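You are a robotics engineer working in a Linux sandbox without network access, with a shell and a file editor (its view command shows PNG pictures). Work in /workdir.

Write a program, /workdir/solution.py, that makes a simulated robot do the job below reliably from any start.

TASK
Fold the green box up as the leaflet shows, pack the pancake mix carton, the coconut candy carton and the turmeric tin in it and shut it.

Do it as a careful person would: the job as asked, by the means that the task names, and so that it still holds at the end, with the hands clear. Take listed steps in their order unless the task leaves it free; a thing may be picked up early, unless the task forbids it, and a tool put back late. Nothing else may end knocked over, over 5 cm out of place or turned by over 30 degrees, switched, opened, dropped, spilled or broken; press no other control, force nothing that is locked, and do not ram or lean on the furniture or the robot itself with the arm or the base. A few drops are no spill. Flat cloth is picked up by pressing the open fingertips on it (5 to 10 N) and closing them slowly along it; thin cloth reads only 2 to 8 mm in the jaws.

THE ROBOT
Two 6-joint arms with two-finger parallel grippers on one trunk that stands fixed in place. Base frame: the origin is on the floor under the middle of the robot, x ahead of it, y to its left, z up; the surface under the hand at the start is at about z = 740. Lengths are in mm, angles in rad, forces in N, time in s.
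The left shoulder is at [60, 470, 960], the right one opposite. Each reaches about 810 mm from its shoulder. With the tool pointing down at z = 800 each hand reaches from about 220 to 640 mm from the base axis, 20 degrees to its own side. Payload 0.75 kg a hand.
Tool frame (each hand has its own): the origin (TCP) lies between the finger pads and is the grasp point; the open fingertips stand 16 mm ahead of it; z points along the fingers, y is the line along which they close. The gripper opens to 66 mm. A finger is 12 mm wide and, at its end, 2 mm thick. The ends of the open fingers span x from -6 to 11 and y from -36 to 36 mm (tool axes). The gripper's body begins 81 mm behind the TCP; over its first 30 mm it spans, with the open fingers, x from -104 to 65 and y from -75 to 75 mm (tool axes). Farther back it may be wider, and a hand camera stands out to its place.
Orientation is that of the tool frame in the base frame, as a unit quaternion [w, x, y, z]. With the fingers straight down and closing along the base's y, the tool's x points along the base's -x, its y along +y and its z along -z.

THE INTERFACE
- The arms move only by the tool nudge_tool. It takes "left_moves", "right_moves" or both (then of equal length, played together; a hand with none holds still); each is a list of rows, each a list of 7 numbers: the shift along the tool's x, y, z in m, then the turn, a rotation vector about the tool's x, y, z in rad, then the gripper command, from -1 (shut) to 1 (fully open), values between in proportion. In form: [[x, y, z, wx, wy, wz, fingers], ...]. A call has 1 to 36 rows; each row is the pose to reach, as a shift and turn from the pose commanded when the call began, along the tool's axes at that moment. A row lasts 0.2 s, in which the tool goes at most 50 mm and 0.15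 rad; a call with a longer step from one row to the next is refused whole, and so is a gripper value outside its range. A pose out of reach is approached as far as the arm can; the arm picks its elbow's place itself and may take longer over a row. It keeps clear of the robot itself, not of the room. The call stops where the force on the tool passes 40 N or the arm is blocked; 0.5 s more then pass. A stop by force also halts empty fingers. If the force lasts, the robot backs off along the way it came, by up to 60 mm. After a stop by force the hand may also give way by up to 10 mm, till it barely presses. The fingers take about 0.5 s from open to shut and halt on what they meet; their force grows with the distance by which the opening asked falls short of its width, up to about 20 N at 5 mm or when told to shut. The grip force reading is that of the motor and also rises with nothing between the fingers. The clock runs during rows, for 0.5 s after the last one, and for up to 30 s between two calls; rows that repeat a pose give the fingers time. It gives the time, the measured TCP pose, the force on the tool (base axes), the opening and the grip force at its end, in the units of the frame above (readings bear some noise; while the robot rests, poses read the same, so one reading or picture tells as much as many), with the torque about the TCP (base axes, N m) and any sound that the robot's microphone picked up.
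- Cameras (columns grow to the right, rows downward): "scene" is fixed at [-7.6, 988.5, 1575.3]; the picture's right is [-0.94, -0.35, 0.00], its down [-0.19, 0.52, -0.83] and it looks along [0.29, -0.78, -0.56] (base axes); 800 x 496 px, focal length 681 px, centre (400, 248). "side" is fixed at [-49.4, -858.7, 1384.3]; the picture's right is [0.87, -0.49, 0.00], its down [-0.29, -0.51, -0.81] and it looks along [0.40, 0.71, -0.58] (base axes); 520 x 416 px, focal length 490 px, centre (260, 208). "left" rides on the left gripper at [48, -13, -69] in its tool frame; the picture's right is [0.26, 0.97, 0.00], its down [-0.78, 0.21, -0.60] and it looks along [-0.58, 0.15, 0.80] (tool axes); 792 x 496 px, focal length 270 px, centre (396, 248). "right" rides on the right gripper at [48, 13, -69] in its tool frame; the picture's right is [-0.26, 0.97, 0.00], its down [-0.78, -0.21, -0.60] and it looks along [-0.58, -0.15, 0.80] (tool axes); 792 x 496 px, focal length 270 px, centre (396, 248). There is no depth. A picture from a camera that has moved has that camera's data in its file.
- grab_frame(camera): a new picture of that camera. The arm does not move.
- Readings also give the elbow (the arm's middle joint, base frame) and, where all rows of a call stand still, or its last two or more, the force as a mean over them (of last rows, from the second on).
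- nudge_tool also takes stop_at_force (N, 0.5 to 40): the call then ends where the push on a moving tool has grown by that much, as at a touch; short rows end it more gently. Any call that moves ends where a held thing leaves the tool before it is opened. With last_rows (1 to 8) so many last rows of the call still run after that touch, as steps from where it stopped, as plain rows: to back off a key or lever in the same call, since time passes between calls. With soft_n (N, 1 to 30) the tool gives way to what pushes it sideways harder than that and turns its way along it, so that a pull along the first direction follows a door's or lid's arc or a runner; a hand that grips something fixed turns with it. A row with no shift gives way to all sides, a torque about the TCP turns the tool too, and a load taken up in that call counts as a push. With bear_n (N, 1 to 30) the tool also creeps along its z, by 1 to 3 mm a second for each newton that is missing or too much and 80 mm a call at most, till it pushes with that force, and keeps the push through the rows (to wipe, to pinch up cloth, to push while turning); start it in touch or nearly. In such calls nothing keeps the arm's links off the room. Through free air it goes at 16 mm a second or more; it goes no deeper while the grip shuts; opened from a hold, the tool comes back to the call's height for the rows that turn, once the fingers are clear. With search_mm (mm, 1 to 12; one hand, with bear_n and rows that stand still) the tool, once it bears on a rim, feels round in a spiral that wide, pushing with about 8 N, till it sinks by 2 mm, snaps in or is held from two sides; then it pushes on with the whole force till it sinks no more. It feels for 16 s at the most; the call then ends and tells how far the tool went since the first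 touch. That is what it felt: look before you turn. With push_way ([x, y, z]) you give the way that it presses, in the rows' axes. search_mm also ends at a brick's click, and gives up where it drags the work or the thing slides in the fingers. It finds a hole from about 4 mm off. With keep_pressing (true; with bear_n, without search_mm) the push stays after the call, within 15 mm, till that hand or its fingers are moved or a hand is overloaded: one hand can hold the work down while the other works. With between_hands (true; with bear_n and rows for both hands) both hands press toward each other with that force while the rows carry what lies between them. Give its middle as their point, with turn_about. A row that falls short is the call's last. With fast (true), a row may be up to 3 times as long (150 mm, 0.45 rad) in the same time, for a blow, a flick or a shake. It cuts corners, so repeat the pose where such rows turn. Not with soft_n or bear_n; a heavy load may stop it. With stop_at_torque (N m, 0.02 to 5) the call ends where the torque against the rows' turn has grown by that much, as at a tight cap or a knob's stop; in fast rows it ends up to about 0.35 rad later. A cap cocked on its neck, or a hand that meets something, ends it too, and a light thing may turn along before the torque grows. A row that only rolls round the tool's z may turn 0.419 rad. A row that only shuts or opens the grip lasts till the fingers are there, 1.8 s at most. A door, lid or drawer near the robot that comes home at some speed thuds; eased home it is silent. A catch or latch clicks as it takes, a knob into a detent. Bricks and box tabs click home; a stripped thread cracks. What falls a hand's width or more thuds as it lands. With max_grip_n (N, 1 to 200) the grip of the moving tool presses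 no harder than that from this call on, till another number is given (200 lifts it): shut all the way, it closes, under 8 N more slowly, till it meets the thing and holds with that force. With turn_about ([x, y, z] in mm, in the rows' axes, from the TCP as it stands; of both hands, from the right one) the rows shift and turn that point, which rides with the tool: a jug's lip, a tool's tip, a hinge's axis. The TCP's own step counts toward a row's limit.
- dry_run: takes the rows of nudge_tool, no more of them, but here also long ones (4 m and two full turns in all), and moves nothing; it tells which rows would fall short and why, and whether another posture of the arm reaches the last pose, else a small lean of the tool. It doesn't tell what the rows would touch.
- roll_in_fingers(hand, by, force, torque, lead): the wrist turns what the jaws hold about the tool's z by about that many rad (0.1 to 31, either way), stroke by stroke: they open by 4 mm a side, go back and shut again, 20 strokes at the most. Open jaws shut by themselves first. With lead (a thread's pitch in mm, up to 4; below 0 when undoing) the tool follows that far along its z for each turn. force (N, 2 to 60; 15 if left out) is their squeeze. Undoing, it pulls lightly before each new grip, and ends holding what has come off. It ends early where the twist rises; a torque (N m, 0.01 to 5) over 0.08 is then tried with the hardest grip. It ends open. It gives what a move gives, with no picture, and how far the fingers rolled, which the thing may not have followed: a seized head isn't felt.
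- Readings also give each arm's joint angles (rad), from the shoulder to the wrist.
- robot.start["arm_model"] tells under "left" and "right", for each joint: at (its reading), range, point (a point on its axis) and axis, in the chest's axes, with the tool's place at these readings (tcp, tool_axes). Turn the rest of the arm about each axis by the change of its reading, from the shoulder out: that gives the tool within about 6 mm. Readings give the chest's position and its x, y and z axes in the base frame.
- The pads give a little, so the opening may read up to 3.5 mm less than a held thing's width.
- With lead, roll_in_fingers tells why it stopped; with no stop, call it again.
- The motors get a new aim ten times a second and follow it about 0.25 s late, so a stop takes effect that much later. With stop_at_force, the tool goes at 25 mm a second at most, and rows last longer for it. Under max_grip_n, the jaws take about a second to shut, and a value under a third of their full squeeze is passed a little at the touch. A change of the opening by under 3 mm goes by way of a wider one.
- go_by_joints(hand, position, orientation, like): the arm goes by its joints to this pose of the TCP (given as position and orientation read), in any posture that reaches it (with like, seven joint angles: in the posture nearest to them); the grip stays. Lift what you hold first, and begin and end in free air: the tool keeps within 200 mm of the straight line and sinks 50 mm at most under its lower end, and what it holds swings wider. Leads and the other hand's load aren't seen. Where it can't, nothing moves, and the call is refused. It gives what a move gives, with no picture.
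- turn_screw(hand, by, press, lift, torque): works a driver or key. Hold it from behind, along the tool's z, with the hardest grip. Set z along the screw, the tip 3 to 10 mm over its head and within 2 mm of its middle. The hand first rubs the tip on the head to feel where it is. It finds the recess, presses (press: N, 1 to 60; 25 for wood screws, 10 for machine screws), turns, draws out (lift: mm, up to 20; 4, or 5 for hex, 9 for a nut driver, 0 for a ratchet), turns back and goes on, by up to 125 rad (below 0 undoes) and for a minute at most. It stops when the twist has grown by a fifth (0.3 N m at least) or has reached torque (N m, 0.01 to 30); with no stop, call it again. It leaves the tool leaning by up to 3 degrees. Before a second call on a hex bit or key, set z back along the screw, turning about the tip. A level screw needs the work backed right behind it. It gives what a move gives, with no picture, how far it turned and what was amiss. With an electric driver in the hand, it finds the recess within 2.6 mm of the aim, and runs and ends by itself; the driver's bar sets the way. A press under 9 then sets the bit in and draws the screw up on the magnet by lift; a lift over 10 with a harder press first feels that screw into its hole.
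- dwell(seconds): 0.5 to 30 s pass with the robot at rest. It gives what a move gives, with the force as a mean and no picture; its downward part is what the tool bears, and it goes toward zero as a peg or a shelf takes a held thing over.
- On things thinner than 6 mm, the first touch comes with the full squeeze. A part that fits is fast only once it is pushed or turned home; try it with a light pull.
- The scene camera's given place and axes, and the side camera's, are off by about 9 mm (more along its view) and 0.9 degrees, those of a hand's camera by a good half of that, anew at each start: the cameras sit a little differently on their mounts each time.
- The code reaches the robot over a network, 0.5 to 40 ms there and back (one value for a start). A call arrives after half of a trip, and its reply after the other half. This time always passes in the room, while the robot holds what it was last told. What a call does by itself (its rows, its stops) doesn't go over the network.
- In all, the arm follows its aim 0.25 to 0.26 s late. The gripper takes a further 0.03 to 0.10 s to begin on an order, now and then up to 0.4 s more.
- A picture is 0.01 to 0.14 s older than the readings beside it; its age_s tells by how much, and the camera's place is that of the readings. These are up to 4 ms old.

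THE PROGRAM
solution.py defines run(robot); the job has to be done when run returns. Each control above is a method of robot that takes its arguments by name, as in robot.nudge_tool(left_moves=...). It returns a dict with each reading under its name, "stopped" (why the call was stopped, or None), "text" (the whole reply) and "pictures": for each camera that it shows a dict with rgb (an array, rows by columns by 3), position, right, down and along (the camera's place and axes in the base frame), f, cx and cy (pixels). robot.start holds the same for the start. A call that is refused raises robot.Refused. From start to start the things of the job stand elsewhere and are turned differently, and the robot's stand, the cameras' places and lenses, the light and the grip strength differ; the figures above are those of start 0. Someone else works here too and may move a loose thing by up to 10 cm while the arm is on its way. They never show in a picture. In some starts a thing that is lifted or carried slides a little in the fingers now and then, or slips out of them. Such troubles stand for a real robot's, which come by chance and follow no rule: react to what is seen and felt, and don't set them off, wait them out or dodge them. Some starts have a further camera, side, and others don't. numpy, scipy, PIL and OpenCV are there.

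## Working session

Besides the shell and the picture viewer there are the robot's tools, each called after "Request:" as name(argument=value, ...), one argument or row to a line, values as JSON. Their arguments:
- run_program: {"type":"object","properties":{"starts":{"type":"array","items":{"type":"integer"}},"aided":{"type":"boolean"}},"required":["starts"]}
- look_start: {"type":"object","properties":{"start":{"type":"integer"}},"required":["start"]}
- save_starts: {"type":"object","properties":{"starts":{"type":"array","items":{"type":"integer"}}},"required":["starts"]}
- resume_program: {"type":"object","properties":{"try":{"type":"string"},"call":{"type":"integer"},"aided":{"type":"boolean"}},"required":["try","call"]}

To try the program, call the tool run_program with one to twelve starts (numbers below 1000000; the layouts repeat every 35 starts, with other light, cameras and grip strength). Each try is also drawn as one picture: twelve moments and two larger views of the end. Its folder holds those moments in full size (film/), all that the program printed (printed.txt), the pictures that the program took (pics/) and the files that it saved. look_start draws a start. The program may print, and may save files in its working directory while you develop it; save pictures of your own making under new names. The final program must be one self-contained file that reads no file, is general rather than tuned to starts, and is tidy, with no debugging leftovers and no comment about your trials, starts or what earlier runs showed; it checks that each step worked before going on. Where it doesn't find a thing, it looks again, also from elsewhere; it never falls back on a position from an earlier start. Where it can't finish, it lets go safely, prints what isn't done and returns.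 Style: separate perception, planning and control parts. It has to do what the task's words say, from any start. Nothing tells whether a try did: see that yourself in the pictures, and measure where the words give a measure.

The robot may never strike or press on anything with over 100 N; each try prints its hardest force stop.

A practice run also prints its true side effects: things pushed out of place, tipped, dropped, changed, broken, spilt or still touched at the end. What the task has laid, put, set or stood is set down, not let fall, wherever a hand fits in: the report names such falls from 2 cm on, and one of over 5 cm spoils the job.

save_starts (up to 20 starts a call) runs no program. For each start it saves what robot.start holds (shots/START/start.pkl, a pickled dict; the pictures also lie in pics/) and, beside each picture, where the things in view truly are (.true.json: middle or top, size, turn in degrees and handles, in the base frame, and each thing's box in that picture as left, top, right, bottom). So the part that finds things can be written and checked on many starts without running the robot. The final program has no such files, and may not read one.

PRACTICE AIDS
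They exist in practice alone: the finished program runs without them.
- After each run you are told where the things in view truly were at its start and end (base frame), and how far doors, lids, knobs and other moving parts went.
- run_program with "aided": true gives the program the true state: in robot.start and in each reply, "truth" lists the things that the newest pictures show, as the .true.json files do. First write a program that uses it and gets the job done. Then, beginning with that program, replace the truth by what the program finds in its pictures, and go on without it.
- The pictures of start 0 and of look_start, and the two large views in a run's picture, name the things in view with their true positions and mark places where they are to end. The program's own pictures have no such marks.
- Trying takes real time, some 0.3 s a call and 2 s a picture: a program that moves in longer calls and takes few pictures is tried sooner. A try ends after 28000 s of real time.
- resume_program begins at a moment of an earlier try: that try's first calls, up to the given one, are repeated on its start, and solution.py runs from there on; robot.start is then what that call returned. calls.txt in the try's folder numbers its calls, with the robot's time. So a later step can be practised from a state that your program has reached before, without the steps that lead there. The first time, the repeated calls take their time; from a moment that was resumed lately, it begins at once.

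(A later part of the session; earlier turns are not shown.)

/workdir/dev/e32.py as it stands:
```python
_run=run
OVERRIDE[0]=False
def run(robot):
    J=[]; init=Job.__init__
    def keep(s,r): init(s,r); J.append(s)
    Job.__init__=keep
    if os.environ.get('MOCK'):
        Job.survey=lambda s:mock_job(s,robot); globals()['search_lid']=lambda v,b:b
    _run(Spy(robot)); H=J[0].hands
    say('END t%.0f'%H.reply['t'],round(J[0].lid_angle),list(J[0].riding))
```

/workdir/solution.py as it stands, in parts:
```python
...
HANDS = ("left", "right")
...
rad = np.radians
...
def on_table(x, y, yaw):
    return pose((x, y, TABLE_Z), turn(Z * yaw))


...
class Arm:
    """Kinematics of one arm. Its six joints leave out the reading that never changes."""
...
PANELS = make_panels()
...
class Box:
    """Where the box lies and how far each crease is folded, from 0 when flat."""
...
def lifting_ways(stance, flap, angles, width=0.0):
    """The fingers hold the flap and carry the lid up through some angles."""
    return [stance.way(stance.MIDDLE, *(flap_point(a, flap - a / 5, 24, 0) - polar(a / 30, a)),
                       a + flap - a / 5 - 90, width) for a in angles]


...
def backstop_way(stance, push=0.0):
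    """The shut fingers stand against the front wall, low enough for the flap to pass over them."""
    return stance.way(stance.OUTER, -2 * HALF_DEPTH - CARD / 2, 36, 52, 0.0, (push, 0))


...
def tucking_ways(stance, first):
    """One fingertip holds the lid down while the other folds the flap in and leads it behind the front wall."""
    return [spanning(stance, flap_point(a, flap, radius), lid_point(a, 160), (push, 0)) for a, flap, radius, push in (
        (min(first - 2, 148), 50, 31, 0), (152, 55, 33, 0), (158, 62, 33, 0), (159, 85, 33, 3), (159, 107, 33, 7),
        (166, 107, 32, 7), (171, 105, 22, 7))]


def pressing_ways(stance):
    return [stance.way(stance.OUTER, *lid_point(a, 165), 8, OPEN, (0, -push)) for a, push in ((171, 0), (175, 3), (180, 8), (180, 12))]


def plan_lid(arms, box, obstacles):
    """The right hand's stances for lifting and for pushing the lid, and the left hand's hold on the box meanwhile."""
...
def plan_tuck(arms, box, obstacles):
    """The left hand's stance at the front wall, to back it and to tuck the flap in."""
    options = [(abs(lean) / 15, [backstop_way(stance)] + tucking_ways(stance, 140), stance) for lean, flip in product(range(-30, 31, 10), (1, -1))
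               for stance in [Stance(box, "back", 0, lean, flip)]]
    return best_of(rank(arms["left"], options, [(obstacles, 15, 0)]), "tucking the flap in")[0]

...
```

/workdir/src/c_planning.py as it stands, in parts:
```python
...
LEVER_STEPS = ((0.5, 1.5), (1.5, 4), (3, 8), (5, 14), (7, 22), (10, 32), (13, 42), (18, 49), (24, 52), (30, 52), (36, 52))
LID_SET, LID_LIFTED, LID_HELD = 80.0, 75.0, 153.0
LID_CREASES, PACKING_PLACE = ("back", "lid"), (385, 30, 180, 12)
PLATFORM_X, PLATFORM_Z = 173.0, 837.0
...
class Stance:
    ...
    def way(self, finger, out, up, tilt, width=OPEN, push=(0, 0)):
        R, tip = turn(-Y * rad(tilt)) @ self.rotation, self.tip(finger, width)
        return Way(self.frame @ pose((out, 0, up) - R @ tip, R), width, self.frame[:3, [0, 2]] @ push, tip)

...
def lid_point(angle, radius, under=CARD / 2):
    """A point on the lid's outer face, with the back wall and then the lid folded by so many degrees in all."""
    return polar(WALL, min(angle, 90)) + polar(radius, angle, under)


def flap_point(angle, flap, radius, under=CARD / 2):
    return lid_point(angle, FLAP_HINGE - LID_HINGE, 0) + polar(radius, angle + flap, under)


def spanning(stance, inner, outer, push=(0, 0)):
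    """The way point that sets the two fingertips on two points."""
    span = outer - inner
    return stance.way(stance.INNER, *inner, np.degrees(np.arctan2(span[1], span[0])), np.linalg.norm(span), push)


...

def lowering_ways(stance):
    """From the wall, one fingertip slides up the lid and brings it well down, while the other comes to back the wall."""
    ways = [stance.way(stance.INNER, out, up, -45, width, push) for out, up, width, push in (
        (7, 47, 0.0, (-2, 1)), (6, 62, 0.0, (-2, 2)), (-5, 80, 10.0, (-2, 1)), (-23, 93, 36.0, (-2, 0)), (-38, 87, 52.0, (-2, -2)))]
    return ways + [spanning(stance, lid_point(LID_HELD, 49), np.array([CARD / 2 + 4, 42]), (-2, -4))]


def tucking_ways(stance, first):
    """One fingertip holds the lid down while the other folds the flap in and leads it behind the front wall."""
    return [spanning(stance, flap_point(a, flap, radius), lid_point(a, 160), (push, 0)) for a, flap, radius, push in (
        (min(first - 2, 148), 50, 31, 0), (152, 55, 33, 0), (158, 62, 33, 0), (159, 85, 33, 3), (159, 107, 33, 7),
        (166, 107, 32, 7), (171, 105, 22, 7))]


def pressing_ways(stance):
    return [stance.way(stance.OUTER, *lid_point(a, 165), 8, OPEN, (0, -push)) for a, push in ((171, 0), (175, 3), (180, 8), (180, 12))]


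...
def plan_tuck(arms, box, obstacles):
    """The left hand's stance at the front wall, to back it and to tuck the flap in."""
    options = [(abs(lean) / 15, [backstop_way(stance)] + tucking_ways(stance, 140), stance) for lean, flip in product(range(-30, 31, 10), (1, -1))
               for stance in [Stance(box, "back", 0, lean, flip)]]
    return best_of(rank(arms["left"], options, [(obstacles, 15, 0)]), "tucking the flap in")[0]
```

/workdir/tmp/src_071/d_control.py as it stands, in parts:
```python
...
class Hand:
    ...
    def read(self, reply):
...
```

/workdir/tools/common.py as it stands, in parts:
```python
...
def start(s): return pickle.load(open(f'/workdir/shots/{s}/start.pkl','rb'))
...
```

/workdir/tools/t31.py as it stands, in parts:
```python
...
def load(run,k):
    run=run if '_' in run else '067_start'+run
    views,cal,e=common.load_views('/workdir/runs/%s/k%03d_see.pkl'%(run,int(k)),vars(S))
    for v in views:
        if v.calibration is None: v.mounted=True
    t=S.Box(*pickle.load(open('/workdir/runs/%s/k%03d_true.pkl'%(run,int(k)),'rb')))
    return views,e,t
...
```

```bash
cd /workdir; grep -E "Trouble" tmp/mock11.txt | head -2; cat > tools/t40.py <<'E'
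import sys,os,json,pickle; os.environ['MOCK']='1'
sys.path.insert(0,'/workdir')
from solution import *
import solution as S
s0=pickle.load(open('/workdir/shots/0/start.pkl','rb'))
arms={h:Arm(h,s0) for h in HANDS}
ang={n:rad(90) for n in PANELS if n not in('floor','back','lid','flap')}|{'flap':rad(52),'lid':rad(4),'near wing':rad(98),'far wing':rad(98)}
out=[]
S.print=lambda *a,**k: out.append(str(a[-1]))
for x in (385,410,420):
  for y in (25,40,55):
    box=Box(on_table(x,y,np.pi),ang); out.clear()
    try:
        a,b,_=plan_lid(arms,box,np.zeros((0,4))); t=plan_tuck(arms,box,np.zeros((0,4)))
        out.append(str((a.lean,b.lean,t.lean,t.flip)))
        out.append(str([round(np.linalg.norm(w.T[:3,3]-200*w.T[:3,2]-arms['left'].shoulder)) for w in [backstop_way(t)]+tucking_ways(t,140)+pressing_ways(t)]))
        out.append(str([round(np.linalg.norm(w.T[:3,3]-200*w.T[:3,2]-arms['right'].shoulder)) for w in lifting_ways(a,52,(0,40,75))]))
    except Failed as e: out.append(str(e))
    sys.stdout.write('%d %d %s\n'%(x,y,' '.join(out)))
E
cd tmp; python3 ../tools/t40.py
```

```text
Trouble with shutting the box: the left hand cannot reach [403. 105. 850.]
Trouble with shutting the box: the left hand cannot reach [403. 105. 850.]
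385 25 1.0 0.0 0.4 6.2 (10, 0, -10, -1) [407, 596, 523, 489, 453, 429, 418, 428, 485, 483, 481, 481] [298, 393, 568]
385 40 2.3 0.0 0.4 3.4 (10, 0, -10, -1) [400, 585, 513, 479, 445, 421, 410, 421, 476, 473, 471, 471] [300, 400, 579]
385 55 4.9 0.0 0.4 1.7 (10, 0, -10, -1) [394, 574, 503, 470, 437, 413, 404, 413, 466, 464, 462, 462] [302, 408, 591]
410 25 2.6 0.0 0.4 22.0 (10, 0, 30, 1) [321, 521, 445, 409, 372, 346, 335, 347, 404, 402, 400, 400] [323, 412, 581]
410 40 5.2 0.0 0.4 8.0 (10, 0, -10, -1) [423, 600, 531, 498, 465, 442, 433, 442, 495, 492, 491, 491] [324, 419, 592]
410 55 9.6 0.0 0.4 4.4 (10, 0, -10, -1) [417, 590, 521, 489, 457, 435, 426, 435, 486, 483, 482, 482] [326, 427, 604]
420 25 3.6 0.0 0.4 22.0 (10, 0, 30, 1) [329, 526, 450, 415, 379, 353, 342, 354, 410, 408, 407, 407] [333, 420, 587]
420 40 7.0 0.0 0.4 21.6 (10, 0, 30, 1) [320, 513, 438, 403, 368, 343, 332, 343, 399, 396, 395, 395] [334, 427, 598]
420 55 25.5 0.0 0.4 6.4 (30, 0, -10, -1) [427, 596, 529, 497, 466, 444, 435, 444, 494, 492, 490, 490] [266, 368, 553]
```

```bash
cd /workdir; python3 - <<'E'
p='src/c_planning.py'; s=open(p).read()
a=s.index("def lowering_ways"); b=s.index("def pressing_ways")
s=s[:a]+'''def lowering_ways(stance):
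    """From the wall, one fingertip slides up the lid and brings it well down, till the other bears on it over the wall."""
    ways = [stance.way(stance.INNER, out, up, tilt, width, push) for out, up, tilt, width, push in (
        (7, 47, -45, 0.0, (-2, 1)), (6, 62, -45, 0.0, (-2, 2)), (-5, 80, -45, 10.0, (-2, 1)), (-23, 94, -45, 34.0, (-2, 0)),
        (-42, 98, -35, 54.0, (-2, -1)))]
    return ways + [spanning(stance, lid_point(LID_HELD, 60), lid_point(LID_HELD, 6), push) for push in ((-2, -3), (-3, -10))]


def tucking_ways(stance, first):
    """One fingertip holds the lid down while the other folds the flap in and leads it behind the front wall."""
    return [spanning(stance, flap_point(a, flap, radius), lid_point(a, 160), (push, 0)) for a, flap, radius, push in (
        (np.clip(first - 2, 145, 152), 50, 30, 0), (154, 55, 32, 0), (158, 62, 33, 0), (159, 85, 33, 3), (159, 107, 33, 7),
        (166, 107, 32, 7), (171, 105, 22, 7))]


'''+s[b:]
s=s.replace("80.0, 75.0, 153.0","80.0, 75.0, 151.0").replace("(385, 30, 180, 12)","(385, 34, 180, 12)").replace("tucking_ways(stance, 140)","tucking_ways(stance, 0)")
open(p,'w').write(s)
E
tools/build.sh dev/common_dev.py dev/e32.py; cd tmp; for k in 11 6; do LAYOUT=$k START=$k N=900 python3 ../tools/mock.py > mock$k.txt 2>&1 & done; wait; for k in 11 6; do grep -E "plan.*(lid|flap in)|Trouble|Stopped|Error|END" mock$k.txt | tr '\n' ';' | cut -c1-400; echo; done; python3 ../tools/summ.py 2>/dev/null | cut -c1-150 | head -36
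```

```text
  plan sliding the blank 0.1;  plan sliding the blank 0.1;  plan sliding the blank 0.1;  plan sliding the blank 0.1;  plan lifting the lid 1.5;  plan raising the lid 9.8;  plan raising the lid 0.0;  plan tucking the flap in 1.9;END t0 178 ['pancake mix carton', 'coconut candy carton', 'turmeric tin'];

  plan sliding the blank 0.2;  plan sliding the blank 0.1;  plan sliding the blank 0.1;  plan sliding the blank 0.1;  plan lifting the lid 1.4;  plan raising the lid 8.9;  plan raising the lid 0.0;  plan tucking the flap in 1.6;END t0 178 ['pancake mix carton', 'coconut candy carton', 'turmeric tin'];
```

```bash
cd /workdir; sed -i 's/80.0, 75.0, 151.0/80.0, 73.0, 151.0/' src/c_planning.py; tools/build.sh dev/common_dev.py dev/e32.py; cp -r src tmp/src_072; df -h /workdir | tail -1
```

```text
/dev/vda        252G  5.3G   76G   7% /
```

Request:
run_program(
  starts=[41,46,37,69,44,67,65,56],
  aided=true,
)

```text
start 41: the program ran to its end; ended at 1329 s after 940 calls; force stops 0; side effects: none; picture: runs/072_start41/film.png
truly, at the start (base frame, mm): green box middle [475.0, -30.0, 741.0], turned 168.0 degrees; pancake mix carton middle [598.0, -497.0, 752.0], turned -169.0 degrees; green box inside top [474.0, -31.0, 743.0], turned 168.0 degrees; coconut candy carton middle [672.0, 263.0, 750.0], turned -105.0 degrees; turmeric tin middle [482.0, 308.0, 751.0], turned -50.0 degrees; green box right back ear middle [333.0, -124.0, 741.0], turned to 0.0 degrees (shut 90.0, open 0.0); green box right front ear middle [385.0, 115.0, 741.0], turned to -0.0 degrees (shut 90.0, open 0.0); green box right side middle [359.0, -4.0, 741.0], turned to -0.0 degrees (shut 90.0, open 0.0); green box inner wall middle [513.0,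 149.0, 741.0], turned to -0.0 degrees (shut 90.0, open 0.0); green box back wall middle [449.0, -150.0, 741.0], turned to -0.0 degrees (shut 90.0, open 0.0); green box wall top middle [507.0, 120.0, 741.0], turned to -0.0 degrees (shut 90.0, open 0.0); green box right lid wing middle [317.0, -246.0, 741.0], turned to 0.0 degrees (shut 90.0, open 0.0); green box front wall middle [501.0, 91.0, 741.0], turned to -0.0 degrees (shut 90.0, open 0.0); green box lid middle [424.0, -265.0, 741.0], turned to 0.0 degrees (shut 90.0, open 0.0); green box left back ear middle [564.0, -174.0, 741.0], turned to 0.0 degrees (shut 90.0, open 0.0); green box left front ear middle [616.0, 65.0, 741.0], turned to -0.0 degrees (shut 90.0, open 0.0)
truly, at the end (base frame, mm): green box middle [385.0, -160.0, 741.0], turned -180.0 degrees; pancake mix carton middle [348.0, -162.0, 755.0], turned -92.0 degrees; green box inside top [385.0, -161.0, 743.0], turned -180.0 degrees; coconut candy carton middle [422.0, -122.0, 753.0], turned -90.0 degrees; turmeric tin middle [421.0, -206.0, 754.0], turned -44.0 degrees; green box lid flap middle [385.0, -227.0, 972.0], turned to 38.3 degrees (shut 90.0, open 0.0); green box lid middle [385.0, -267.0, 871.0], turned to 54.7 degrees (shut 90.0, open 0.0); green box right lid wing middle [300.0, -247.0, 869.0], turned to 93.6 degrees (shut 90.0, open 0.0); green box left lid wing middle [468.0, -246.0, 869.0], turned to 101.4 degrees (shut 90.0, open 0.0); green box right back ear middle [323.0, -253.0, 768.0], turned to 89.7 degrees (shut 90.0, open 0.0); green box back wall middle [385.0, -273.0, 762.0], turned to 49.9 degrees (shut 90.0, open 0.0); green box left back ear middle [448.0, -253.0, 768.0], turned to 88.4 degrees (shut 90.0, open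 0.0); green box right side middle [293.0, -160.0, 768.0], turned to 89.9 degrees (shut 90.0, open 0.0); green box left side middle [477.0, -159.0, 768.0], turned to 89.4 degrees (shut 90.0, open 0.0); green box wall top middle [385.0, -66.0, 795.0], turned to 88.2 degrees (shut 90.0, open 0.0); green box inner wall middle [385.0, -70.0, 769.0], turned to 91.0 degrees (shut 90.0, open 0.0)
truly, parts that move: green box right back ear turns from 90 (shut) to 0 (open) degrees: 0 at the start, -60.8 to 159.7 on the way, 89.7 at the end; green box right front ear turns from 90 (shut) to 0 (open) degrees: -0 at the start, -51.8 to 152.5 on the way, 89.6 at the end; green box right side turns from 90 (shut) to 0 (open) degrees: -0 at the start, -14.1 to 155.4 on the way, 89.9 at the end; green box inner wall turns from 90 (shut) to 0 (open) degrees: -0 at the start, -0 to 110.1 on the way, 91 at the end; green box back wall turns from 90 (shut) to 0 (open) degrees: -0 at the start, -2.1 to 90.5 on the way, 49.9 at the end; green box wall top turns from 90 (shut) to 0 (open) degrees: -0 at the start, -0 to 98.3 on the way, 88.2 at the end; green box right lid wing turns from 90 (shut) to 0 (open) degrees: 0 at the start, -0.2 to 161.8 on the way, 93.6 at the end; green box front wall turns from 90 (shut) to 0 (open) degrees: -0 at the start, -0.1 to 90.6 on the way, 89.5 at the end
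END t1329 164 ['pancake mix carton', 'coconut candy carton', 'turmeric tin']

start 46: the program ran to its end; ended at 1168 s after 829 calls; force stops 0; side effects: none; picture: runs/072_start46/film.png
truly, at the start (base frame, mm): green box middle [495.0, 30.0, 741.0], turned 173.0 degrees; pancake mix carton middle [516.0, -467.0, 752.0], turned -68.0 degrees; green box inside top [495.0, 28.0, 743.0], turned 173.0 degrees; coconut candy carton middle [593.0, 404.0, 750.0], turned -108.0 degrees; turmeric tin middle [488.0, 431.0, 751.0], turned -15.0 degrees; green box right back ear middle [362.0, -77.0, 741.0], turned to 0.0 degrees (shut 90.0, open 0.0); green box right side middle [378.0, 45.0, 741.0], turned to 0.0 degrees (shut 90.0, open 0.0); green box right lid wing middle [357.0, -200.0, 741.0], turned to 0.0 degrees (shut 90.0, open 0.0); green box back wall middle [479.0, -93.0, 741.0], turned to -0.0 degrees (shut 90.0, open 0.0); green box inner wall middle [518.0, 211.0, 741.0], turned to -0.0 degrees (shut 90.0, open 0.0); green box right front ear middle [393.0, 166.0, 741.0], turned to -0.0 degrees (shut 90.0, open 0.0); green box lid middle [465.0, -210.0, 741.0], turned to 0.0 degrees (shut 90.0, open 0.0); green box wall top middle [514.0, 182.0, 741.0], turned to -0.0 degrees (shut 90.0, open 0.0); green box front wall middle [510.0, 152.0, 741.0], turned to -0.0 degrees (shut 90.0, open 0.0); green box left back ear middle [597.0, -107.0, 741.0], turned to 0.0 degrees (shut 90.0, open 0.0); green box lid flap middle [450.0, -322.0, 741.0], turned to 0.0 degrees (shut 90.0, open 0.0)
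truly, at the end (base frame, mm): green box inside top [399.0, 31.0, 743.0], turned 179.0 degrees; green box wall top middle [401.0, 126.0, 795.0], turned to 88.5 degrees (shut 90.0, open 0.0); green box front wall middle [401.0, 130.0, 768.0], turned to 89.5 degrees (shut 90.0, open 0.0); green box inner wall middle [401.0, 123.0, 769.0], turned to 90.7 degrees (shut 90.0, open 0.0); green box back wall middle [398.0, -64.0, 768.0], turned to 88.9 degrees (shut 90.0, open 0.0); green box lid middle [399.0, 27.0, 791.0], turned to 93.1 degrees (shut 90.0, open 0.0); green box right side middle [308.0, 34.0, 768.0], turned to 89.8 degrees (shut 90.0, open 0.0); green box left lid wing middle [483.0, 28.0, 770.0], turned to 97.6 degrees (shut 90.0, open 0.0); green box left side middle [491.0, 31.0, 768.0], turned to 89.5 degrees (shut 90.0, open 0.0)
truly, parts that move: green box right back ear turns from 90 (shut) to 0 (open) degrees: 0 at the start, -59.5 to 157.6 on the way, 89.6 at the end; green box right side turns from 90 (shut) to 0 (open) degrees: 0 at the start, -3 to 155 on the way, 89.8 at the end; green box right lid wing turns from 90 (shut) to 0 (open) degrees: 0 at the start, -0.2 to 161.7 on the way, 95 at the end; green box back wall turns from 90 (shut) to 0 (open) degrees: -0 at the start, -2.1 to 90.5 on the way, 88.9 at the end; green box inner wall turns from 90 (shut) to 0 (open) degrees: -0 at the start, -0 to 109.6 on the way, 90.7 at the end; green box right front ear turns from 90 (shut) to 0 (open) degrees: -0 at the start, -51.2 to 152.9 on the way, 89.6 at the end; green box lid turns from 90 (shut) to 0 (open) degrees: 0 at the start, -0.2 to 93.1 on the way, 93.1 at the end; green box wall top turns from 90 (shut) to 0 (open) degrees: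 -0 at the start, -0 to 97.7 on the way, 88.5 at the end
END t1168 179 ['pancake mix carton', 'coconut candy carton', 'turmeric tin']

start 37: the program ran to its end; ended at 665 s after 419 calls; force stops 0; side effects: none; picture: runs/072_start37/film.png
truly, at the start (base frame, mm): green box middle [452.0, 101.0, 741.0], turned 147.0 degrees; pancake mix carton middle [420.0, -397.0, 752.0], turned -48.0 degrees; green box inside top [451.0, 100.0, 743.0], turned 147.0 degrees; coconut candy carton middle [411.0, 419.0, 750.0], turned 164.0 degrees; turmeric tin middle [608.0, 330.0, 751.0], turned -38.0 degrees; green box lid middle [319.0, -100.0, 741.0], turned to -0.0 degrees (shut 90.0, open 0.0); green box right lid wing middle [227.0, -44.0, 741.0], turned to 0.0 degrees (shut 90.0, open 0.0); green box lid flap middle [256.0, -195.0, 741.0], turned to 0.0 degrees (shut 90.0, open 0.0); green box back wall middle [384.0, -2.0, 741.0], turned to -0.0 degrees (shut 90.0, open 0.0); green box right front ear middle [421.0, 268.0, 741.0], turned to -0.0 degrees (shut 90.0, open 0.0); green box right back ear middle [286.0, 64.0, 741.0], turned to 0.0 degrees (shut 90.0, open 0.0); green box inner wall middle [553.0, 253.0, 741.0], turned to -0.0 degrees (shut 90.0, open 0.0); green box left lid wing middle [407.0, -163.0, 741.0], turned to 0.0 degrees (shut 90.0, open 0.0); green box wall top middle [537.0, 229.0, 741.0], turned to -0.0 degrees (shut 90.0, open 0.0); green box front wall middle [520.0, 204.0, 741.0], turned to -0.0 degrees (shut 90.0, open 0.0); green box left back ear middle [483.0, -66.0, 741.0], turned to 0.0 degrees (shut 90.0, open 0.0)
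truly, at the end (base frame, mm): green box middle [389.0, 12.0, 742.0], turned 177.0 degrees; pancake mix carton middle [421.0, -438.0, 752.0], turned 0.0 degrees; green box inside top [389.0, 10.0, 743.0], turned 177.0 degrees; coconut candy carton middle [411.0, 419.0, 750.0], turned 164.0 degrees; turmeric tin middle [608.0, 330.0, 751.0], turned -38.0 degrees; green box left front ear middle [456.0, 104.0, 768.0], turned to 86.8 degrees (shut 90.0, open 0.0); green box right front ear middle [330.0, 110.0, 770.0], turned to 86.8 degrees (shut 90.0, open 0.0); green box front wall middle [395.0, 135.0, 741.0], turned to -0.0 degrees (shut 90.0, open 0.0); green box right back ear middle [276.0, -101.0, 767.0], turned to -30.1 degrees (shut 90.0, open 0.0); green box wall top middle [397.0, 165.0, 742.0], turned to 0.4 degrees (shut 90.0, open 0.0); green box back wall middle [383.0, -111.0, 741.0], turned to -0.0 degrees (shut 90.0, open 0.0); green box inner wall middle [398.0, 194.0, 742.0], turned to -0.0 degrees (shut 90.0, open 0.0); green box left back ear middle [447.0, -84.0, 768.0], turned to 89.6 degrees (shut 90.0, open 0.0); green box right side middle [296.0, 16.0, 768.0], turned to 86.1 degrees (shut 90.0, open 0.0); green box left side middle [481.0, 8.0, 768.0], turned to 89.8 degrees (shut 90.0, open 0.0); green box lid middle [378.0, -229.0, 741.0], turned to 0.0 degrees (shut 90.0, open 0.0)
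truly, parts that move: green box lid turns from 90 (shut) to 0 (open) degrees: -0 at the start, -0.3 to -0 on the way, 0 at the end; green box right lid wing turns from 90 (shut) to 0 (open) degrees: 0 at the start, 0 to 0 on the way, 0 at the end; green box lid flap turns from 90 (shut) to 0 (open) degrees: 0 at the start, 0 to 0 on the way, 0 at the end; green box back wall turns from 90 (shut) to 0 (open) degrees: -0 at the start, -0.4 to 0.3 on the way, -0 at the end; green box right front ear turns from 90 (shut) to 0 (open) degrees: -0 at the start, -50 to 154.3 on the way, 86.8 at the end; green box right back ear turns from 90 (shut) to 0 (open) degrees: 0 at the start, -55.8 to 0.4 on the way, -30.1 at the end; green box inner wall turns from 90 (shut) to 0 (open) degrees: -0 at the start, -0 to -0 on the way, -0 at the end; green box left lid wing turns from 90 (shut) to 0 (open) degrees: 0 at the start, 0 to 0.2 on the way, 0.2 at the end
END t665 0 []

start 69: the program ran to its end; ended at 1170 s after 831 calls; force stops 0; side effects: none; picture: runs/072_start69/film.png
truly, at the start (base frame, mm): green box middle [414.0, 99.0, 741.0], turned 168.0 degrees; pancake mix carton middle [445.0, -415.0, 752.0], turned 83.0 degrees; green box inside top [414.0, 97.0, 743.0], turned 168.0 degrees; coconut candy carton middle [706.0, 374.0, 750.0], turned 40.0 degrees; turmeric tin middle [396.0, 372.0, 751.0], turned 136.0 degrees; green box back wall middle [389.0, -22.0, 741.0], turned to -0.0 degrees (shut 90.0, open 0.0); green box lid middle [365.0, -137.0, 741.0], turned to 0.0 degrees (shut 90.0, open 0.0); green box right back ear middle [274.0, 3.0, 741.0], turned to 0.0 degrees (shut 90.0, open 0.0); green box right lid wing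 middle [258.0, -118.0, 741.0], turned to 0.0 degrees (shut 90.0, open 0.0); green box left back ear middle [504.0, -45.0, 741.0], turned to 0.0 degrees (shut 90.0, open 0.0); green box left lid wing middle [469.0, -163.0, 741.0], turned to 0.0 degrees (shut 90.0, open 0.0); green box right side middle [299.0, 123.0, 741.0], turned to -0.0 degrees (shut 90.0, open 0.0); green box lid flap middle [341.0, -248.0, 741.0], turned to 0.0 degrees (shut 90.0, open 0.0); green box inner wall middle [452.0, 277.0, 741.0], turned to -0.0 degrees (shut 90.0, open 0.0); green box wall top middle [446.0, 249.0, 741.0], turned to -0.0 degrees (shut 90.0, open 0.0); green box left side middle [530.0, 74.0, 741.0], turned to 0.0 degrees (shut 90.0, open 0.0)
truly, at the end (base frame, mm): green box inside top [378.0, 38.0, 743.0], turned 178.0 degrees; green box wall top middle [382.0, 133.0, 794.0], turned to 91.4 degrees (shut 90.0, open 0.0); green box front wall middle [382.0, 136.0, 768.0], turned to 89.5 degrees (shut 90.0, open 0.0); green box inner wall middle [382.0, 129.0, 768.0], turned to 87.8 degrees (shut 90.0, open 0.0); green box lid flap middle [382.0, 125.0, 766.0], turned to 86.3 degrees (shut 90.0, open 0.0); green box back wall middle [375.0, -58.0, 768.0], turned to 88.4 degrees (shut 90.0, open 0.0); green box lid middle [378.0, 33.0, 791.0], turned to 93.6 degrees (shut 90.0, open 0.0); green box right side middle [287.0, 43.0, 768.0], turned to 89.7 degrees (shut 90.0, open 0.0); green box right lid wing middle [294.0, 39.0, 770.0], turned to 97.3 degrees (shut 90.0, open 0.0); green box left lid wing middle [461.0, 33.0, 771.0], turned to 101.5 degrees (shut 90.0, open 0.0); green box left side middle [470.0, 36.0, 768.0], turned to 89.6 degrees (shut 90.0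, open 0.0)
truly, parts that move: green box back wall turns from 90 (shut) to 0 (open) degrees: -0 at the start, -2 to 90.5 on the way, 88.4 at the end; green box lid turns from 90 (shut) to 0 (open) degrees: 0 at the start, -0.3 to 93.6 on the way, 93.6 at the end; green box right back ear turns from 90 (shut) to 0 (open) degrees: 0 at the start, -55.8 to 153 on the way, 89.5 at the end; green box right lid wing turns from 90 (shut) to 0 (open) degrees: 0 at the start, -0.2 to 165.5 on the way, 97.3 at the end; green box left back ear turns from 90 (shut) to 0 (open) degrees: 0 at the start, -51.2 to 153.5 on the way, 89.5 at the end; green box left lid wing turns from 90 (shut) to 0 (open) degrees: 0 at the start, 0 to 172 on the way, 101.5 at the end; green box right side turns from 90 (shut) to 0 (open) degrees: -0 at the start, -0.1 to 153.9 on the way, 89.7 at the end; green box lid flap turns from 90 (shut) to 0 (open) degrees: 0 at the start, -6.9 to 107.8 on the way, 86.3 at the end
END t1169 180 ['pancake mix carton', 'coconut candy carton', 'turmeric tin']

start 44: the program ran to its end; ended at 465 s after 281 calls; force stops 0; side effects: none; picture: runs/072_start44/film.png
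truly, at the start (base frame, mm): green box middle [332.0, 31.0, 741.0], turned 144.0 degrees; pancake mix carton middle [545.0, -431.0, 752.0], turned -118.0 degrees; green box inside top [331.0, 29.0, 743.0], turned 144.0 degrees; coconut candy carton middle [398.0, 324.0, 750.0], turned -102.0 degrees; turmeric tin middle [313.0, 377.0, 751.0], turned 150.0 degrees; green box left back ear middle [357.0, -138.0, 741.0], turned to 0.0 degrees (shut 90.0, open 0.0); green box left side middle [428.0, -38.0, 741.0], turned to -0.0 degrees (shut 90.0, open 0.0); green box back wall middle [260.0, -70.0, 741.0], turned to -0.0 degrees (shut 90.0, open 0.0); green box left lid wing middle [277.0, -231.0, 741.0], turned to 0.0 degrees (shut 90.0, open 0.0); green box inner wall middle [438.0, 179.0, 741.0], turned to -0.0 degrees (shut 90.0, open 0.0); green box wall top middle [421.0, 155.0, 741.0], turned to -0.0 degrees (shut 90.0, open 0.0); green box right front ear middle [307.0, 199.0, 741.0], turned to -0.0 degrees (shut 90.0, open 0.0); green box lid middle [191.0, -166.0, 741.0], turned to -0.0 degrees (shut 90.0, open 0.0); green box front wall middle [403.0, 131.0, 741.0], turned to -0.0 degrees (shut 90.0, open 0.0); green box left front ear middle [499.0, 62.0, 741.0], turned to -0.0 degrees (shut 90.0, open 0.0); leaflet middle [650.0, 23.0, 873.0], turned -94.0 degrees
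truly, at the end (base frame, mm): green box middle [382.0, 9.0, 741.0], turned 170.0 degrees; pancake mix carton middle [545.0, -431.0, 752.0], turned -118.0 degrees; green box inside top [381.0, 7.0, 743.0], turned 170.0 degrees; coconut candy carton middle [453.0, 417.0, 750.0], turned 179.0 degrees; turmeric tin middle [313.0, 377.0, 751.0], turned 150.0 degrees; green box right front ear middle [297.0, 148.0, 763.0], turned to 9.6 degrees (shut 90.0, open 0.0); green box left side middle [472.0, -7.0, 768.0], turned to 89.7 degrees (shut 90.0, open 0.0); green box front wall middle [403.0, 130.0, 742.0], turned to 0.1 degrees (shut 90.0, open 0.0); green box left front ear middle [505.0, 109.0, 768.0], turned to -24.5 degrees (shut 90.0, open 0.0); green box right side middle [273.0, 28.0, 760.0], turned to 43.3 degrees (shut 90.0, open 0.0); green box wall top middle [408.0, 160.0, 742.0], turned to 0.5 degrees (shut 90.0, open 0.0); green box inner wall middle [414.0, 189.0, 742.0], turned to -0.0 degrees (shut 90.0, open 0.0); green box left back ear middle [461.0, -128.0, 768.0], turned to -20.5 degrees (shut 90.0, open 0.0); green box back wall middle [360.0, -112.0, 741.0], turned to -0.0 degrees (shut 90.0, open 0.0); leaflet middle [650.0, 23.0, 873.0], turned -94.0 degrees; green box right back ear middle [251.0, -92.0, 760.0], turned to 0.2 degrees (shut 90.0, open 0.0)
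truly, parts that move: green box left back ear turns from 90 (shut) to 0 (open) degrees: 0 at the start, -48.8 to 42.9 on the way, -20.5 at the end; green box left side turns from 90 (shut) to 0 (open) degrees: -0 at the start, -0 to 152.6 on the way, 89.7 at the end; green box back wall turns from 90 (shut) to 0 (open) degrees: -0 at the start, -0 to 0.2 on the way, -0 at the end; green box left lid wing turns from 90 (shut) to 0 (open) degrees: 0 at the start, 0 to 0.1 on the way, 0.1 at the end; green box inner wall turns from 90 (shut) to 0 (open) degrees: -0 at the start, -0 to -0 on the way, -0 at the end; green box wall top turns from 90 (shut) to 0 (open) degrees: -0 at the start, -0 to 0.6 on the way, 0.5 at the end; green box right front ear turns from 90 (shut) to 0 (open) degrees: -0 at the start, -0 to 78.9 on the way, 9.6 at the end; green box lid turns from 90 (shut) to 0 (open) degrees: -0 at the start, -0.2 to 0.1 on the way, 0 at the end
END t465 0 []

start 67: the program ran to its end; ended at 1326 s after 937 calls; force stops 0; side effects: none; picture: runs/072_start67/film.png
truly, at the start (base frame, mm): green box middle [295.0, 32.0, 741.0], turned -166.0 degrees; pancake mix carton middle [490.0, -398.0, 752.0], turned 22.0 degrees; green box inside top [295.0, 30.0, 743.0], turned -166.0 degrees; coconut candy carton middle [456.0, 315.0, 750.0], turned -43.0 degrees; turmeric tin middle [343.0, 479.0, 751.0], turned -45.0 degrees; green box back wall middle [324.0, -88.0, 741.0], turned to -0.0 degrees (shut 90.0, open 0.0); green box left back ear middle [438.0, -59.0, 741.0], turned to 0.0 degrees (shut 90.0, open 0.0); green box lid middle [352.0, -203.0, 741.0], turned to 0.0 degrees (shut 90.0, open 0.0); green box right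 back ear middle [209.0, -115.0, 741.0], turned to 0.0 degrees (shut 90.0, open 0.0); green box left lid wing middle [457.0, -181.0, 741.0], turned to 0.0 degrees (shut 90.0, open 0.0); green box left front ear middle [380.0, 179.0, 741.0], turned to -0.0 degrees (shut 90.0, open 0.0); green box left side middle [409.0, 60.0, 741.0], turned to 0.0 degrees (shut 90.0, open 0.0); green box inner wall middle [252.0, 209.0, 741.0], turned to -0.0 degrees (shut 90.0, open 0.0); green box right lid wing middle [248.0, -231.0, 741.0], turned to 0.0 degrees (shut 90.0, open 0.0); green box wall top middle [258.0, 181.0, 741.0], turned to -0.0 degrees (shut 90.0, open 0.0); green box front wall middle [266.0, 152.0, 741.0], turned to -0.0 degrees (shut 90.0, open 0.0)
truly, at the end (base frame, mm): green box middle [386.0, 28.0, 741.0], turned 179.0 degrees; green box wall top middle [387.0, 122.0, 795.0], turned to 88.8 degrees (shut 90.0, open 0.0); green box lid flap middle [387.0, 113.0, 786.0], turned to 90.2 degrees (shut 90.0, open 0.0); green box front wall middle [387.0, 125.0, 768.0], turned to 89.5 degrees (shut 90.0, open 0.0); green box back wall middle [384.0, -69.0, 768.0], turned to 87.4 degrees (shut 90.0, open 0.0); green box lid middle [385.0, 21.0, 801.0], turned to 88.4 degrees (shut 90.0, open 0.0); green box right lid wing middle [301.0, 27.0, 781.0], turned to 96.0 degrees (shut 90.0, open 0.0); green box right side middle [294.0, 30.0, 768.0], turned to 90.2 degrees (shut 90.0, open 0.0); green box left side middle [477.0, 27.0, 768.0], turned to 89.2 degrees (shut 90.0, open 0.0)
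truly, parts that move: green box back wall turns from 90 (shut) to 0 (open) degrees: -0 at the start, -2 to 90.5 on the way, 87.4 at the end; green box left back ear turns from 90 (shut) to 0 (open) degrees: 0 at the start, -49.2 to 155 on the way, 89.4 at the end; green box lid turns from 90 (shut) to 0 (open) degrees: 0 at the start, -0.3 to 88.7 on the way, 88.4 at the end; green box right back ear turns from 90 (shut) to 0 (open) degrees: 0 at the start, -56.1 to 157.4 on the way, 89.5 at the end; green box left lid wing turns from 90 (shut) to 0 (open) degrees: 0 at the start, 0 to 172 on the way, 101.3 at the end; green box left front ear turns from 90 (shut) to 0 (open) degrees: -0 at the start, -57.9 to 152.4 on the way, 89.6 at the end; green box left side turns from 90 (shut) to 0 (open) degrees: 0 at the start, 0 to 154.5 on the way, 89.2 at the end; green box inner wall turns from 90 (shut) to 0 (open) degrees: -0 at the start, -0.1 to 109.5 on the way, 90.5 at the end
END t1325 176 ['pancake mix carton', 'coconut candy carton', 'turmeric tin']

start 65: the program ran to its end; ended at 1235 s after 839 calls; force stops 0; side effects: none; picture: runs/072_start65/film.png
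truly, at the start (base frame, mm): green box middle [439.0, 249.0, 741.0], turned -177.0 degrees; pancake mix carton middle [351.0, -335.0, 752.0], turned -5.0 degrees; green box inside top [439.0, 247.0, 743.0], turned -177.0 degrees; coconut candy carton middle [418.0, 548.0, 750.0], turned 80.0 degrees; turmeric tin middle [316.0, 519.0, 751.0], turned 2.0 degrees; green box right lid wing middle [343.0, -1.0, 741.0], turned to 0.0 degrees (shut 90.0, open 0.0); green box right back ear middle [327.0, 121.0, 741.0], turned to 0.0 degrees (shut 90.0, open 0.0); green box right front ear middle [316.0, 366.0, 741.0], turned to -0.0 degrees (shut 90.0, open 0.0); green box lid middle [451.0, 8.0, 741.0], turned to 0.0 degrees (shut 90.0, open 0.0); green box front wall middle [434.0, 372.0, 741.0], turned to -0.0 degrees (shut 90.0, open 0.0); green box wall top middle [432.0, 402.0, 741.0], turned to -0.0 degrees (shut 90.0, open 0.0); green box inner wall middle [431.0, 431.0, 741.0], turned to -0.0 degrees (shut 90.0, open 0.0); green box back wall middle [445.0, 126.0, 741.0], turned to -0.0 degrees (shut 90.0, open 0.0); green box right side middle [321.0, 244.0, 741.0], turned to 0.0 degrees (shut 90.0, open 0.0); green box lid flap middle [456.0, -105.0, 741.0], turned to 0.0 degrees (shut 90.0, open 0.0); green box left front ear middle [551.0, 377.0, 741.0], turned to -0.0 degrees (shut 90.0, open 0.0)
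truly, at the end (base frame, mm): green box middle [384.0, 35.0, 741.0], turned 179.0 degrees; green box inside top [384.0, 34.0, 743.0], turned 179.0 degrees; green box wall top middle [386.0, 129.0, 795.0], turned to 88.7 degrees (shut 90.0, open 0.0); green box front wall middle [386.0, 132.0, 768.0], turned to 89.5 degrees (shut 90.0, open 0.0); green box back wall middle [382.0, -62.0, 768.0], turned to 89.2 degrees (shut 90.0, open 0.0); green box lid middle [384.0, 30.0, 791.0], turned to 92.9 degrees (shut 90.0, open 0.0); green box right side middle [292.0, 37.0, 768.0], turned to 89.6 degrees (shut 90.0, open 0.0); green box left side middle [476.0, 33.0, 768.0], turned to 89.5 degrees (shut 90.0, open 0.0)
truly, parts that move: green box right lid wing turns from 90 (shut) to 0 (open) degrees: 0 at the start, -0.2 to 161.8 on the way, 95.4 at the end; green box right back ear turns from 90 (shut) to 0 (open) degrees: 0 at the start, -56.5 to 158.4 on the way, 89.8 at the end; green box right front ear turns from 90 (shut) to 0 (open) degrees: -0 at the start, -52.4 to 153.6 on the way, 89.6 at the end; green box lid turns from 90 (shut) to 0 (open) degrees: 0 at the start, -0.3 to 92.9 on the way, 92.9 at the end; green box front wall turns from 90 (shut) to 0 (open) degrees: -0 at the start, -0.1 to 90.8 on the way, 89.5 at the end; green box wall top turns from 90 (shut) to 0 (open) degrees: -0 at the start, -0 to 98.3 on the way, 88.7 at the end; green box inner wall turns from 90 (shut) to 0 (open) degrees: -0 at the start, -0.1 to 109.9 on the way, 90.5 at the end; green box back wall turns from 90 (shut) to 0 (open) degrees: -0 at the start, -2.1 to 90.5 on the way, 89.2 at the end
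END t1234 179 ['pancake mix carton', 'coconut candy carton', 'turmeric tin']

start 56: the program ran to its end; ended at 1207 s after 804 calls; force stops 1, the hardest at 40 N; side effects: none; picture: runs/072_start56/film.png
truly, at the start (base frame, mm): green box middle [412.0, -48.0, 741.0], turned 155.0 degrees; pancake mix carton middle [609.0, -446.0, 752.0], turned 8.0 degrees; green box inside top [412.0, -50.0, 743.0], turned 155.0 degrees; coconut candy carton middle [487.0, 232.0, 750.0], turned -88.0 degrees; turmeric tin middle [316.0, 399.0, 751.0], turned -167.0 degrees; green box back wall middle [361.0, -160.0, 741.0], turned to -0.0 degrees (shut 90.0, open 0.0); green box right back ear middle [254.0, -110.0, 741.0], turned to 0.0 degrees (shut 90.0, open 0.0); green box right front ear middle [357.0, 113.0, 741.0], turned to -0.0 degrees (shut 90.0, open 0.0); green box lid middle [311.0, -267.0, 741.0], turned to 0.0 degrees (shut 90.0, open 0.0); green box right side middle [305.0, 1.0, 741.0], turned to 0.0 degrees (shut 90.0, open 0.0); green box right lid wing middle [212.0, -225.0, 741.0], turned to 0.0 degrees (shut 90.0, open 0.0); green box left back ear middle [468.0, -209.0, 741.0], turned to 0.0 degrees (shut 90.0, open 0.0); green box wall top middle [477.0, 91.0, 741.0], turned to -0.0 degrees (shut 90.0, open 0.0); green box left side middle [520.0, -98.0, 741.0], turned to 0.0 degrees (shut 90.0, open 0.0); green box inner wall middle [489.0, 117.0, 741.0], turned to -0.0 degrees (shut 90.0, open 0.0); green box front wall middle [464.0, 64.0, 741.0], turned to -0.0 degrees (shut 90.0, open 0.0)
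truly, at the end (base frame, mm): green box inside top [387.0, 28.0, 743.0], turned 178.0 degrees; green box wall top middle [390.0, 123.0, 794.0], turned to 91.9 degrees (shut 90.0, open 0.0); green box front wall middle [390.0, 126.0, 768.0], turned to 89.5 degrees (shut 90.0, open 0.0); green box inner wall middle [390.0, 119.0, 768.0], turned to 87.4 degrees (shut 90.0, open 0.0); green box back wall middle [385.0, -68.0, 768.0], turned to 88.4 degrees (shut 90.0, open 0.0); green box lid middle [387.0, 23.0, 791.0], turned to 93.7 degrees (shut 90.0, open 0.0); green box right side middle [296.0, 32.0, 768.0], turned to 89.6 degrees (shut 90.0, open 0.0); green box right lid wing middle [303.0, 28.0, 770.0], turned to 97.6 degrees (shut 90.0, open 0.0); green box left side middle [479.0, 27.0, 768.0], turned to 89.6 degrees (shut 90.0, open 0.0)
truly, parts that move: green box back wall turns from 90 (shut) to 0 (open) degrees: -0 at the start, -2 to 90.5 on the way, 88.4 at the end; green box right back ear turns from 90 (shut) to 0 (open) degrees: 0 at the start, -51.9 to 155.1 on the way, 89.5 at the end; green box right front ear turns from 90 (shut) to 0 (open) degrees: -0 at the start, -51.5 to 154.1 on the way, 89.6 at the end; green box lid turns from 90 (shut) to 0 (open) degrees: 0 at the start, -0.4 to 93.7 on the way, 93.7 at the end; green box right side turns from 90 (shut) to 0 (open) degrees: 0 at the start, 0 to 152.9 on the way, 89.6 at the end; green box right lid wing turns from 90 (shut) to 0 (open) degrees: 0 at the start, 0 to 165.2 on the way, 97.6 at the end; green box left back ear turns from 90 (shut) to 0 (open) degrees: 0 at the start, -50.6 to 153.3 on the way, 89.5 at the end; green box wall top turns from 90 (shut) to 0 (open) degrees: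 -0 at the start, -0 to 98.5 on the way, 91.9 at the end
END t1207 178 ['pancake mix carton', 'coconut candy carton', 'turmeric tin']
```

```bash
cd /workdir; for d in runs/072_start*; do echo "## $d"; grep -E "Trouble|Stopped|stopped|BAD|END|Error|The box" $d/log.txt | cut -c1-150 | head -14; done
```

```text
## runs/072_start37
  SEE k21 BAD [-0.6  2.3] -0.2 nbe -29:+32 ~fbe -11:-10
  SEE k25 BAD [0.6 2.8] 0.5 nbe -30:+31
  SEE k27 BAD [0.8 3.3] 0.6 nbe -30:+31
Stopped, since folding the back ears did not work. Not done: folding the tray, creasing the lid, packing the goods, shutting the box.
END t665 0 []
## runs/072_start41
stopped: stopped in row 7 (left hand): the held thing left the tool; the commanded pose is now the measured one [array([-1.2,  2.3,  2. ]), array([-0.
stopped: stopped in row 4 (left hand): the held thing left the tool; the commanded pose is now the measured one [array([ 2.8, -4. ,  2.3]), array([-2.
  SEE k65 BAD [  0.2 -62.4] 3.2 lid 83:-7 ~flap 12:+83
Trouble with shutting the box: the box has moved
  SEE k68 BAD [-9.  13.8] 90.5 ~back 50:+35 ~flap 38:+57
Trouble with placing the box: the left hand cannot reach [ 302. -169.  857.]
  SEE k69 BAD [-7.9 22.6] 90.5 ~back 50:+35 ~flap 38:+57
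Trouble with placing the box: the left hand cannot reach [ 300. -178.  857.]
  SEE k70 BAD [-8.1 23.4] 90.6 ~back 50:+35 ~flap 38:+57
Trouble with shutting the box: no arm posture was found for raising the lid
  SEE k71 BAD [-9.  23.3] 90.4 back 50:+46 lid 55:+13 ~flap 38:+57
Trouble with pressing the lid home: no arm posture was found for tucking the flap in
  SEE k72 BAD [-9.  22.7] 90.5 back 50:+46 lid 55:+13 ~flap 38:+57
Trouble with pressing the lid home: no arm posture was found for tucking the flap in
## runs/072_start44
  SEE k14 BAD [ 1.2 -0.6] -0.8 ns 44:+29 ~nfe 9:-30 ~nbe 0:-21
  SEE k16 BAD [ 0.8 -0.6] -0.7 ns 43:+30 ~nfe 10:-30 ~nbe 0:-21
  SEE k18 BAD [1.3 0.3] -0.7 ns 43:+29 ~nfe 10:-31 ~nbe 0:-21
Stopped, since folding the near side did not work. Not done: folding the tray, creasing the lid, packing the goods, shutting the box.
END t465 0 []
## runs/072_start46
stopped: stopped in row 15 (left hand): the held thing left the tool; the commanded pose is now the measured one [array([1.3, 0.1, 0.1]), array([-2.9,
stopped: stopped in row 4 (left hand): the held thing left the tool; the commanded pose is now the measured one [array([ 1.7, -2.1,  3.5]), array([-2.
stopped: stopped in row 3 (left hand): the held thing left the tool; the commanded pose is now the measured one [array([ 3. , -4.3,  3. ]), array([-1.
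  SEE k62 BAD [-1.6 -0.6] 0.8 back 21:-9 lid 15:+11 ~flap 48:+10
The box is folded, packed and shut.
END t1168 179 ['pancake mix carton', 'coconut candy carton', 'turmeric tin']
## runs/072_start56
stopped: stopped in row 8 (left hand): the held thing left the tool; the commanded pose is now the measured one [array([ 0.7, -2.6,  0.6]), array([-0.
stopped: stopped in row 3 (left hand): the held thing left the tool; the commanded pose is now the measured one [array([ 0.6, -3.1,  4.8]), array([-2.
stopped: stopped in row 3 (right hand): the force on the tool passed its limit at 40 N (the readings are from after the stop); the commanded pose is n
Trouble with folding the front wall: stopped in row 3 (right hand): the force on the tool passed its limit at 40 N (the readings are from after the st
stopped: stopped in row 3 (left hand): the held thing left the tool; the commanded pose is now the measured one [array([ 2.2, -5.7,  0. ]), array([-1.
  SEE k60 BAD [ 0.3 -0.9] 0.3 back 20:-7 lid 15:+8 ~flap 48:+11
The box is folded, packed and shut.
END t1207 178 ['pancake mix carton', 'coconut candy carton', 'turmeric tin']
## runs/072_start65
stopped: stopped in row 8 (left hand): the held thing left the tool; the commanded pose is now the measured one [array([-0.4,  0.4,  1.3]), array([ 0.
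stopped: stopped in row 3 (left hand): the held thing left the tool; the commanded pose is now the measured one [array([ 3.2, -3.1,  4.9]), array([-1.
  SEE k40 BAD [-2.  -1.3] 0.7 lid 6:+1 flap 59:+16
  SEE k62 BAD [0.2 3.6] 0.4 back 20:+11 lid 23:-25 ~flap 59:+16 ~fw 102:+9
The box is folded, packed and shut.
END t1234 179 ['pancake mix carton', 'coconut candy carton', 'turmeric tin']
## runs/072_start67
stopped: stopped in row 7 (left hand): the held thing left the tool; the commanded pose is now the measured one [array([-0.7,  0.3,  0.7]), array([ 0.
  SEE k64 BAD [-2.8 -1.5] -0.1 back 20:-11 lid 15:+14 ~flap 48:+13
  SEE k65 BAD [ 0.1 -6.5] 0.6 ~back 9:+79 lid 7:+77 flap 62:-14
  SEE k66 BAD [-1.5 -0.1] 0.6 back 9:-6 lid 7:+8 ~flap 62:-10
  SEE k67 BAD [-1.1  0. ] 0.6 lid 7:+8 ~flap 62:-10
  SEE k68 BAD [-2.7 -4. ] 0.7 back 15:-12 lid 14:+15 ~flap 62:-10
The box is folded, packed and shut.
END t1325 176 ['pancake mix carton', 'coconut candy carton', 'turmeric tin']
## runs/072_start69
stopped: stopped in row 15 (right hand): the held thing left the tool; the commanded pose is now the measured one [array([ 0.1, -0.8, -0.1]), array([-
stopped: stopped in row 7 (left hand): the held thing left the tool; the commanded pose is now the measured one [array([0.1, 0.2, 1.9]), array([ 0.8, 
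stopped: stopped in row 4 (left hand): the held thing left the tool; the commanded pose is now the measured one [array([ 2.2, -3.2,  2.1]), array([-2.
stopped: stopped in row 3 (left hand): the held thing left the tool; the commanded pose is now the measured one [array([ 2. , -2.7,  4.1]), array([-2.
  SEE k61 BAD [-1.5 -1. ] -0.1 back 21:-12 lid 15:+16 ~flap 48:+11
The box is folded, packed and shut.
END t1169 180 ['pancake mix carton', 'coconut candy carton', 'turmeric tin']
```

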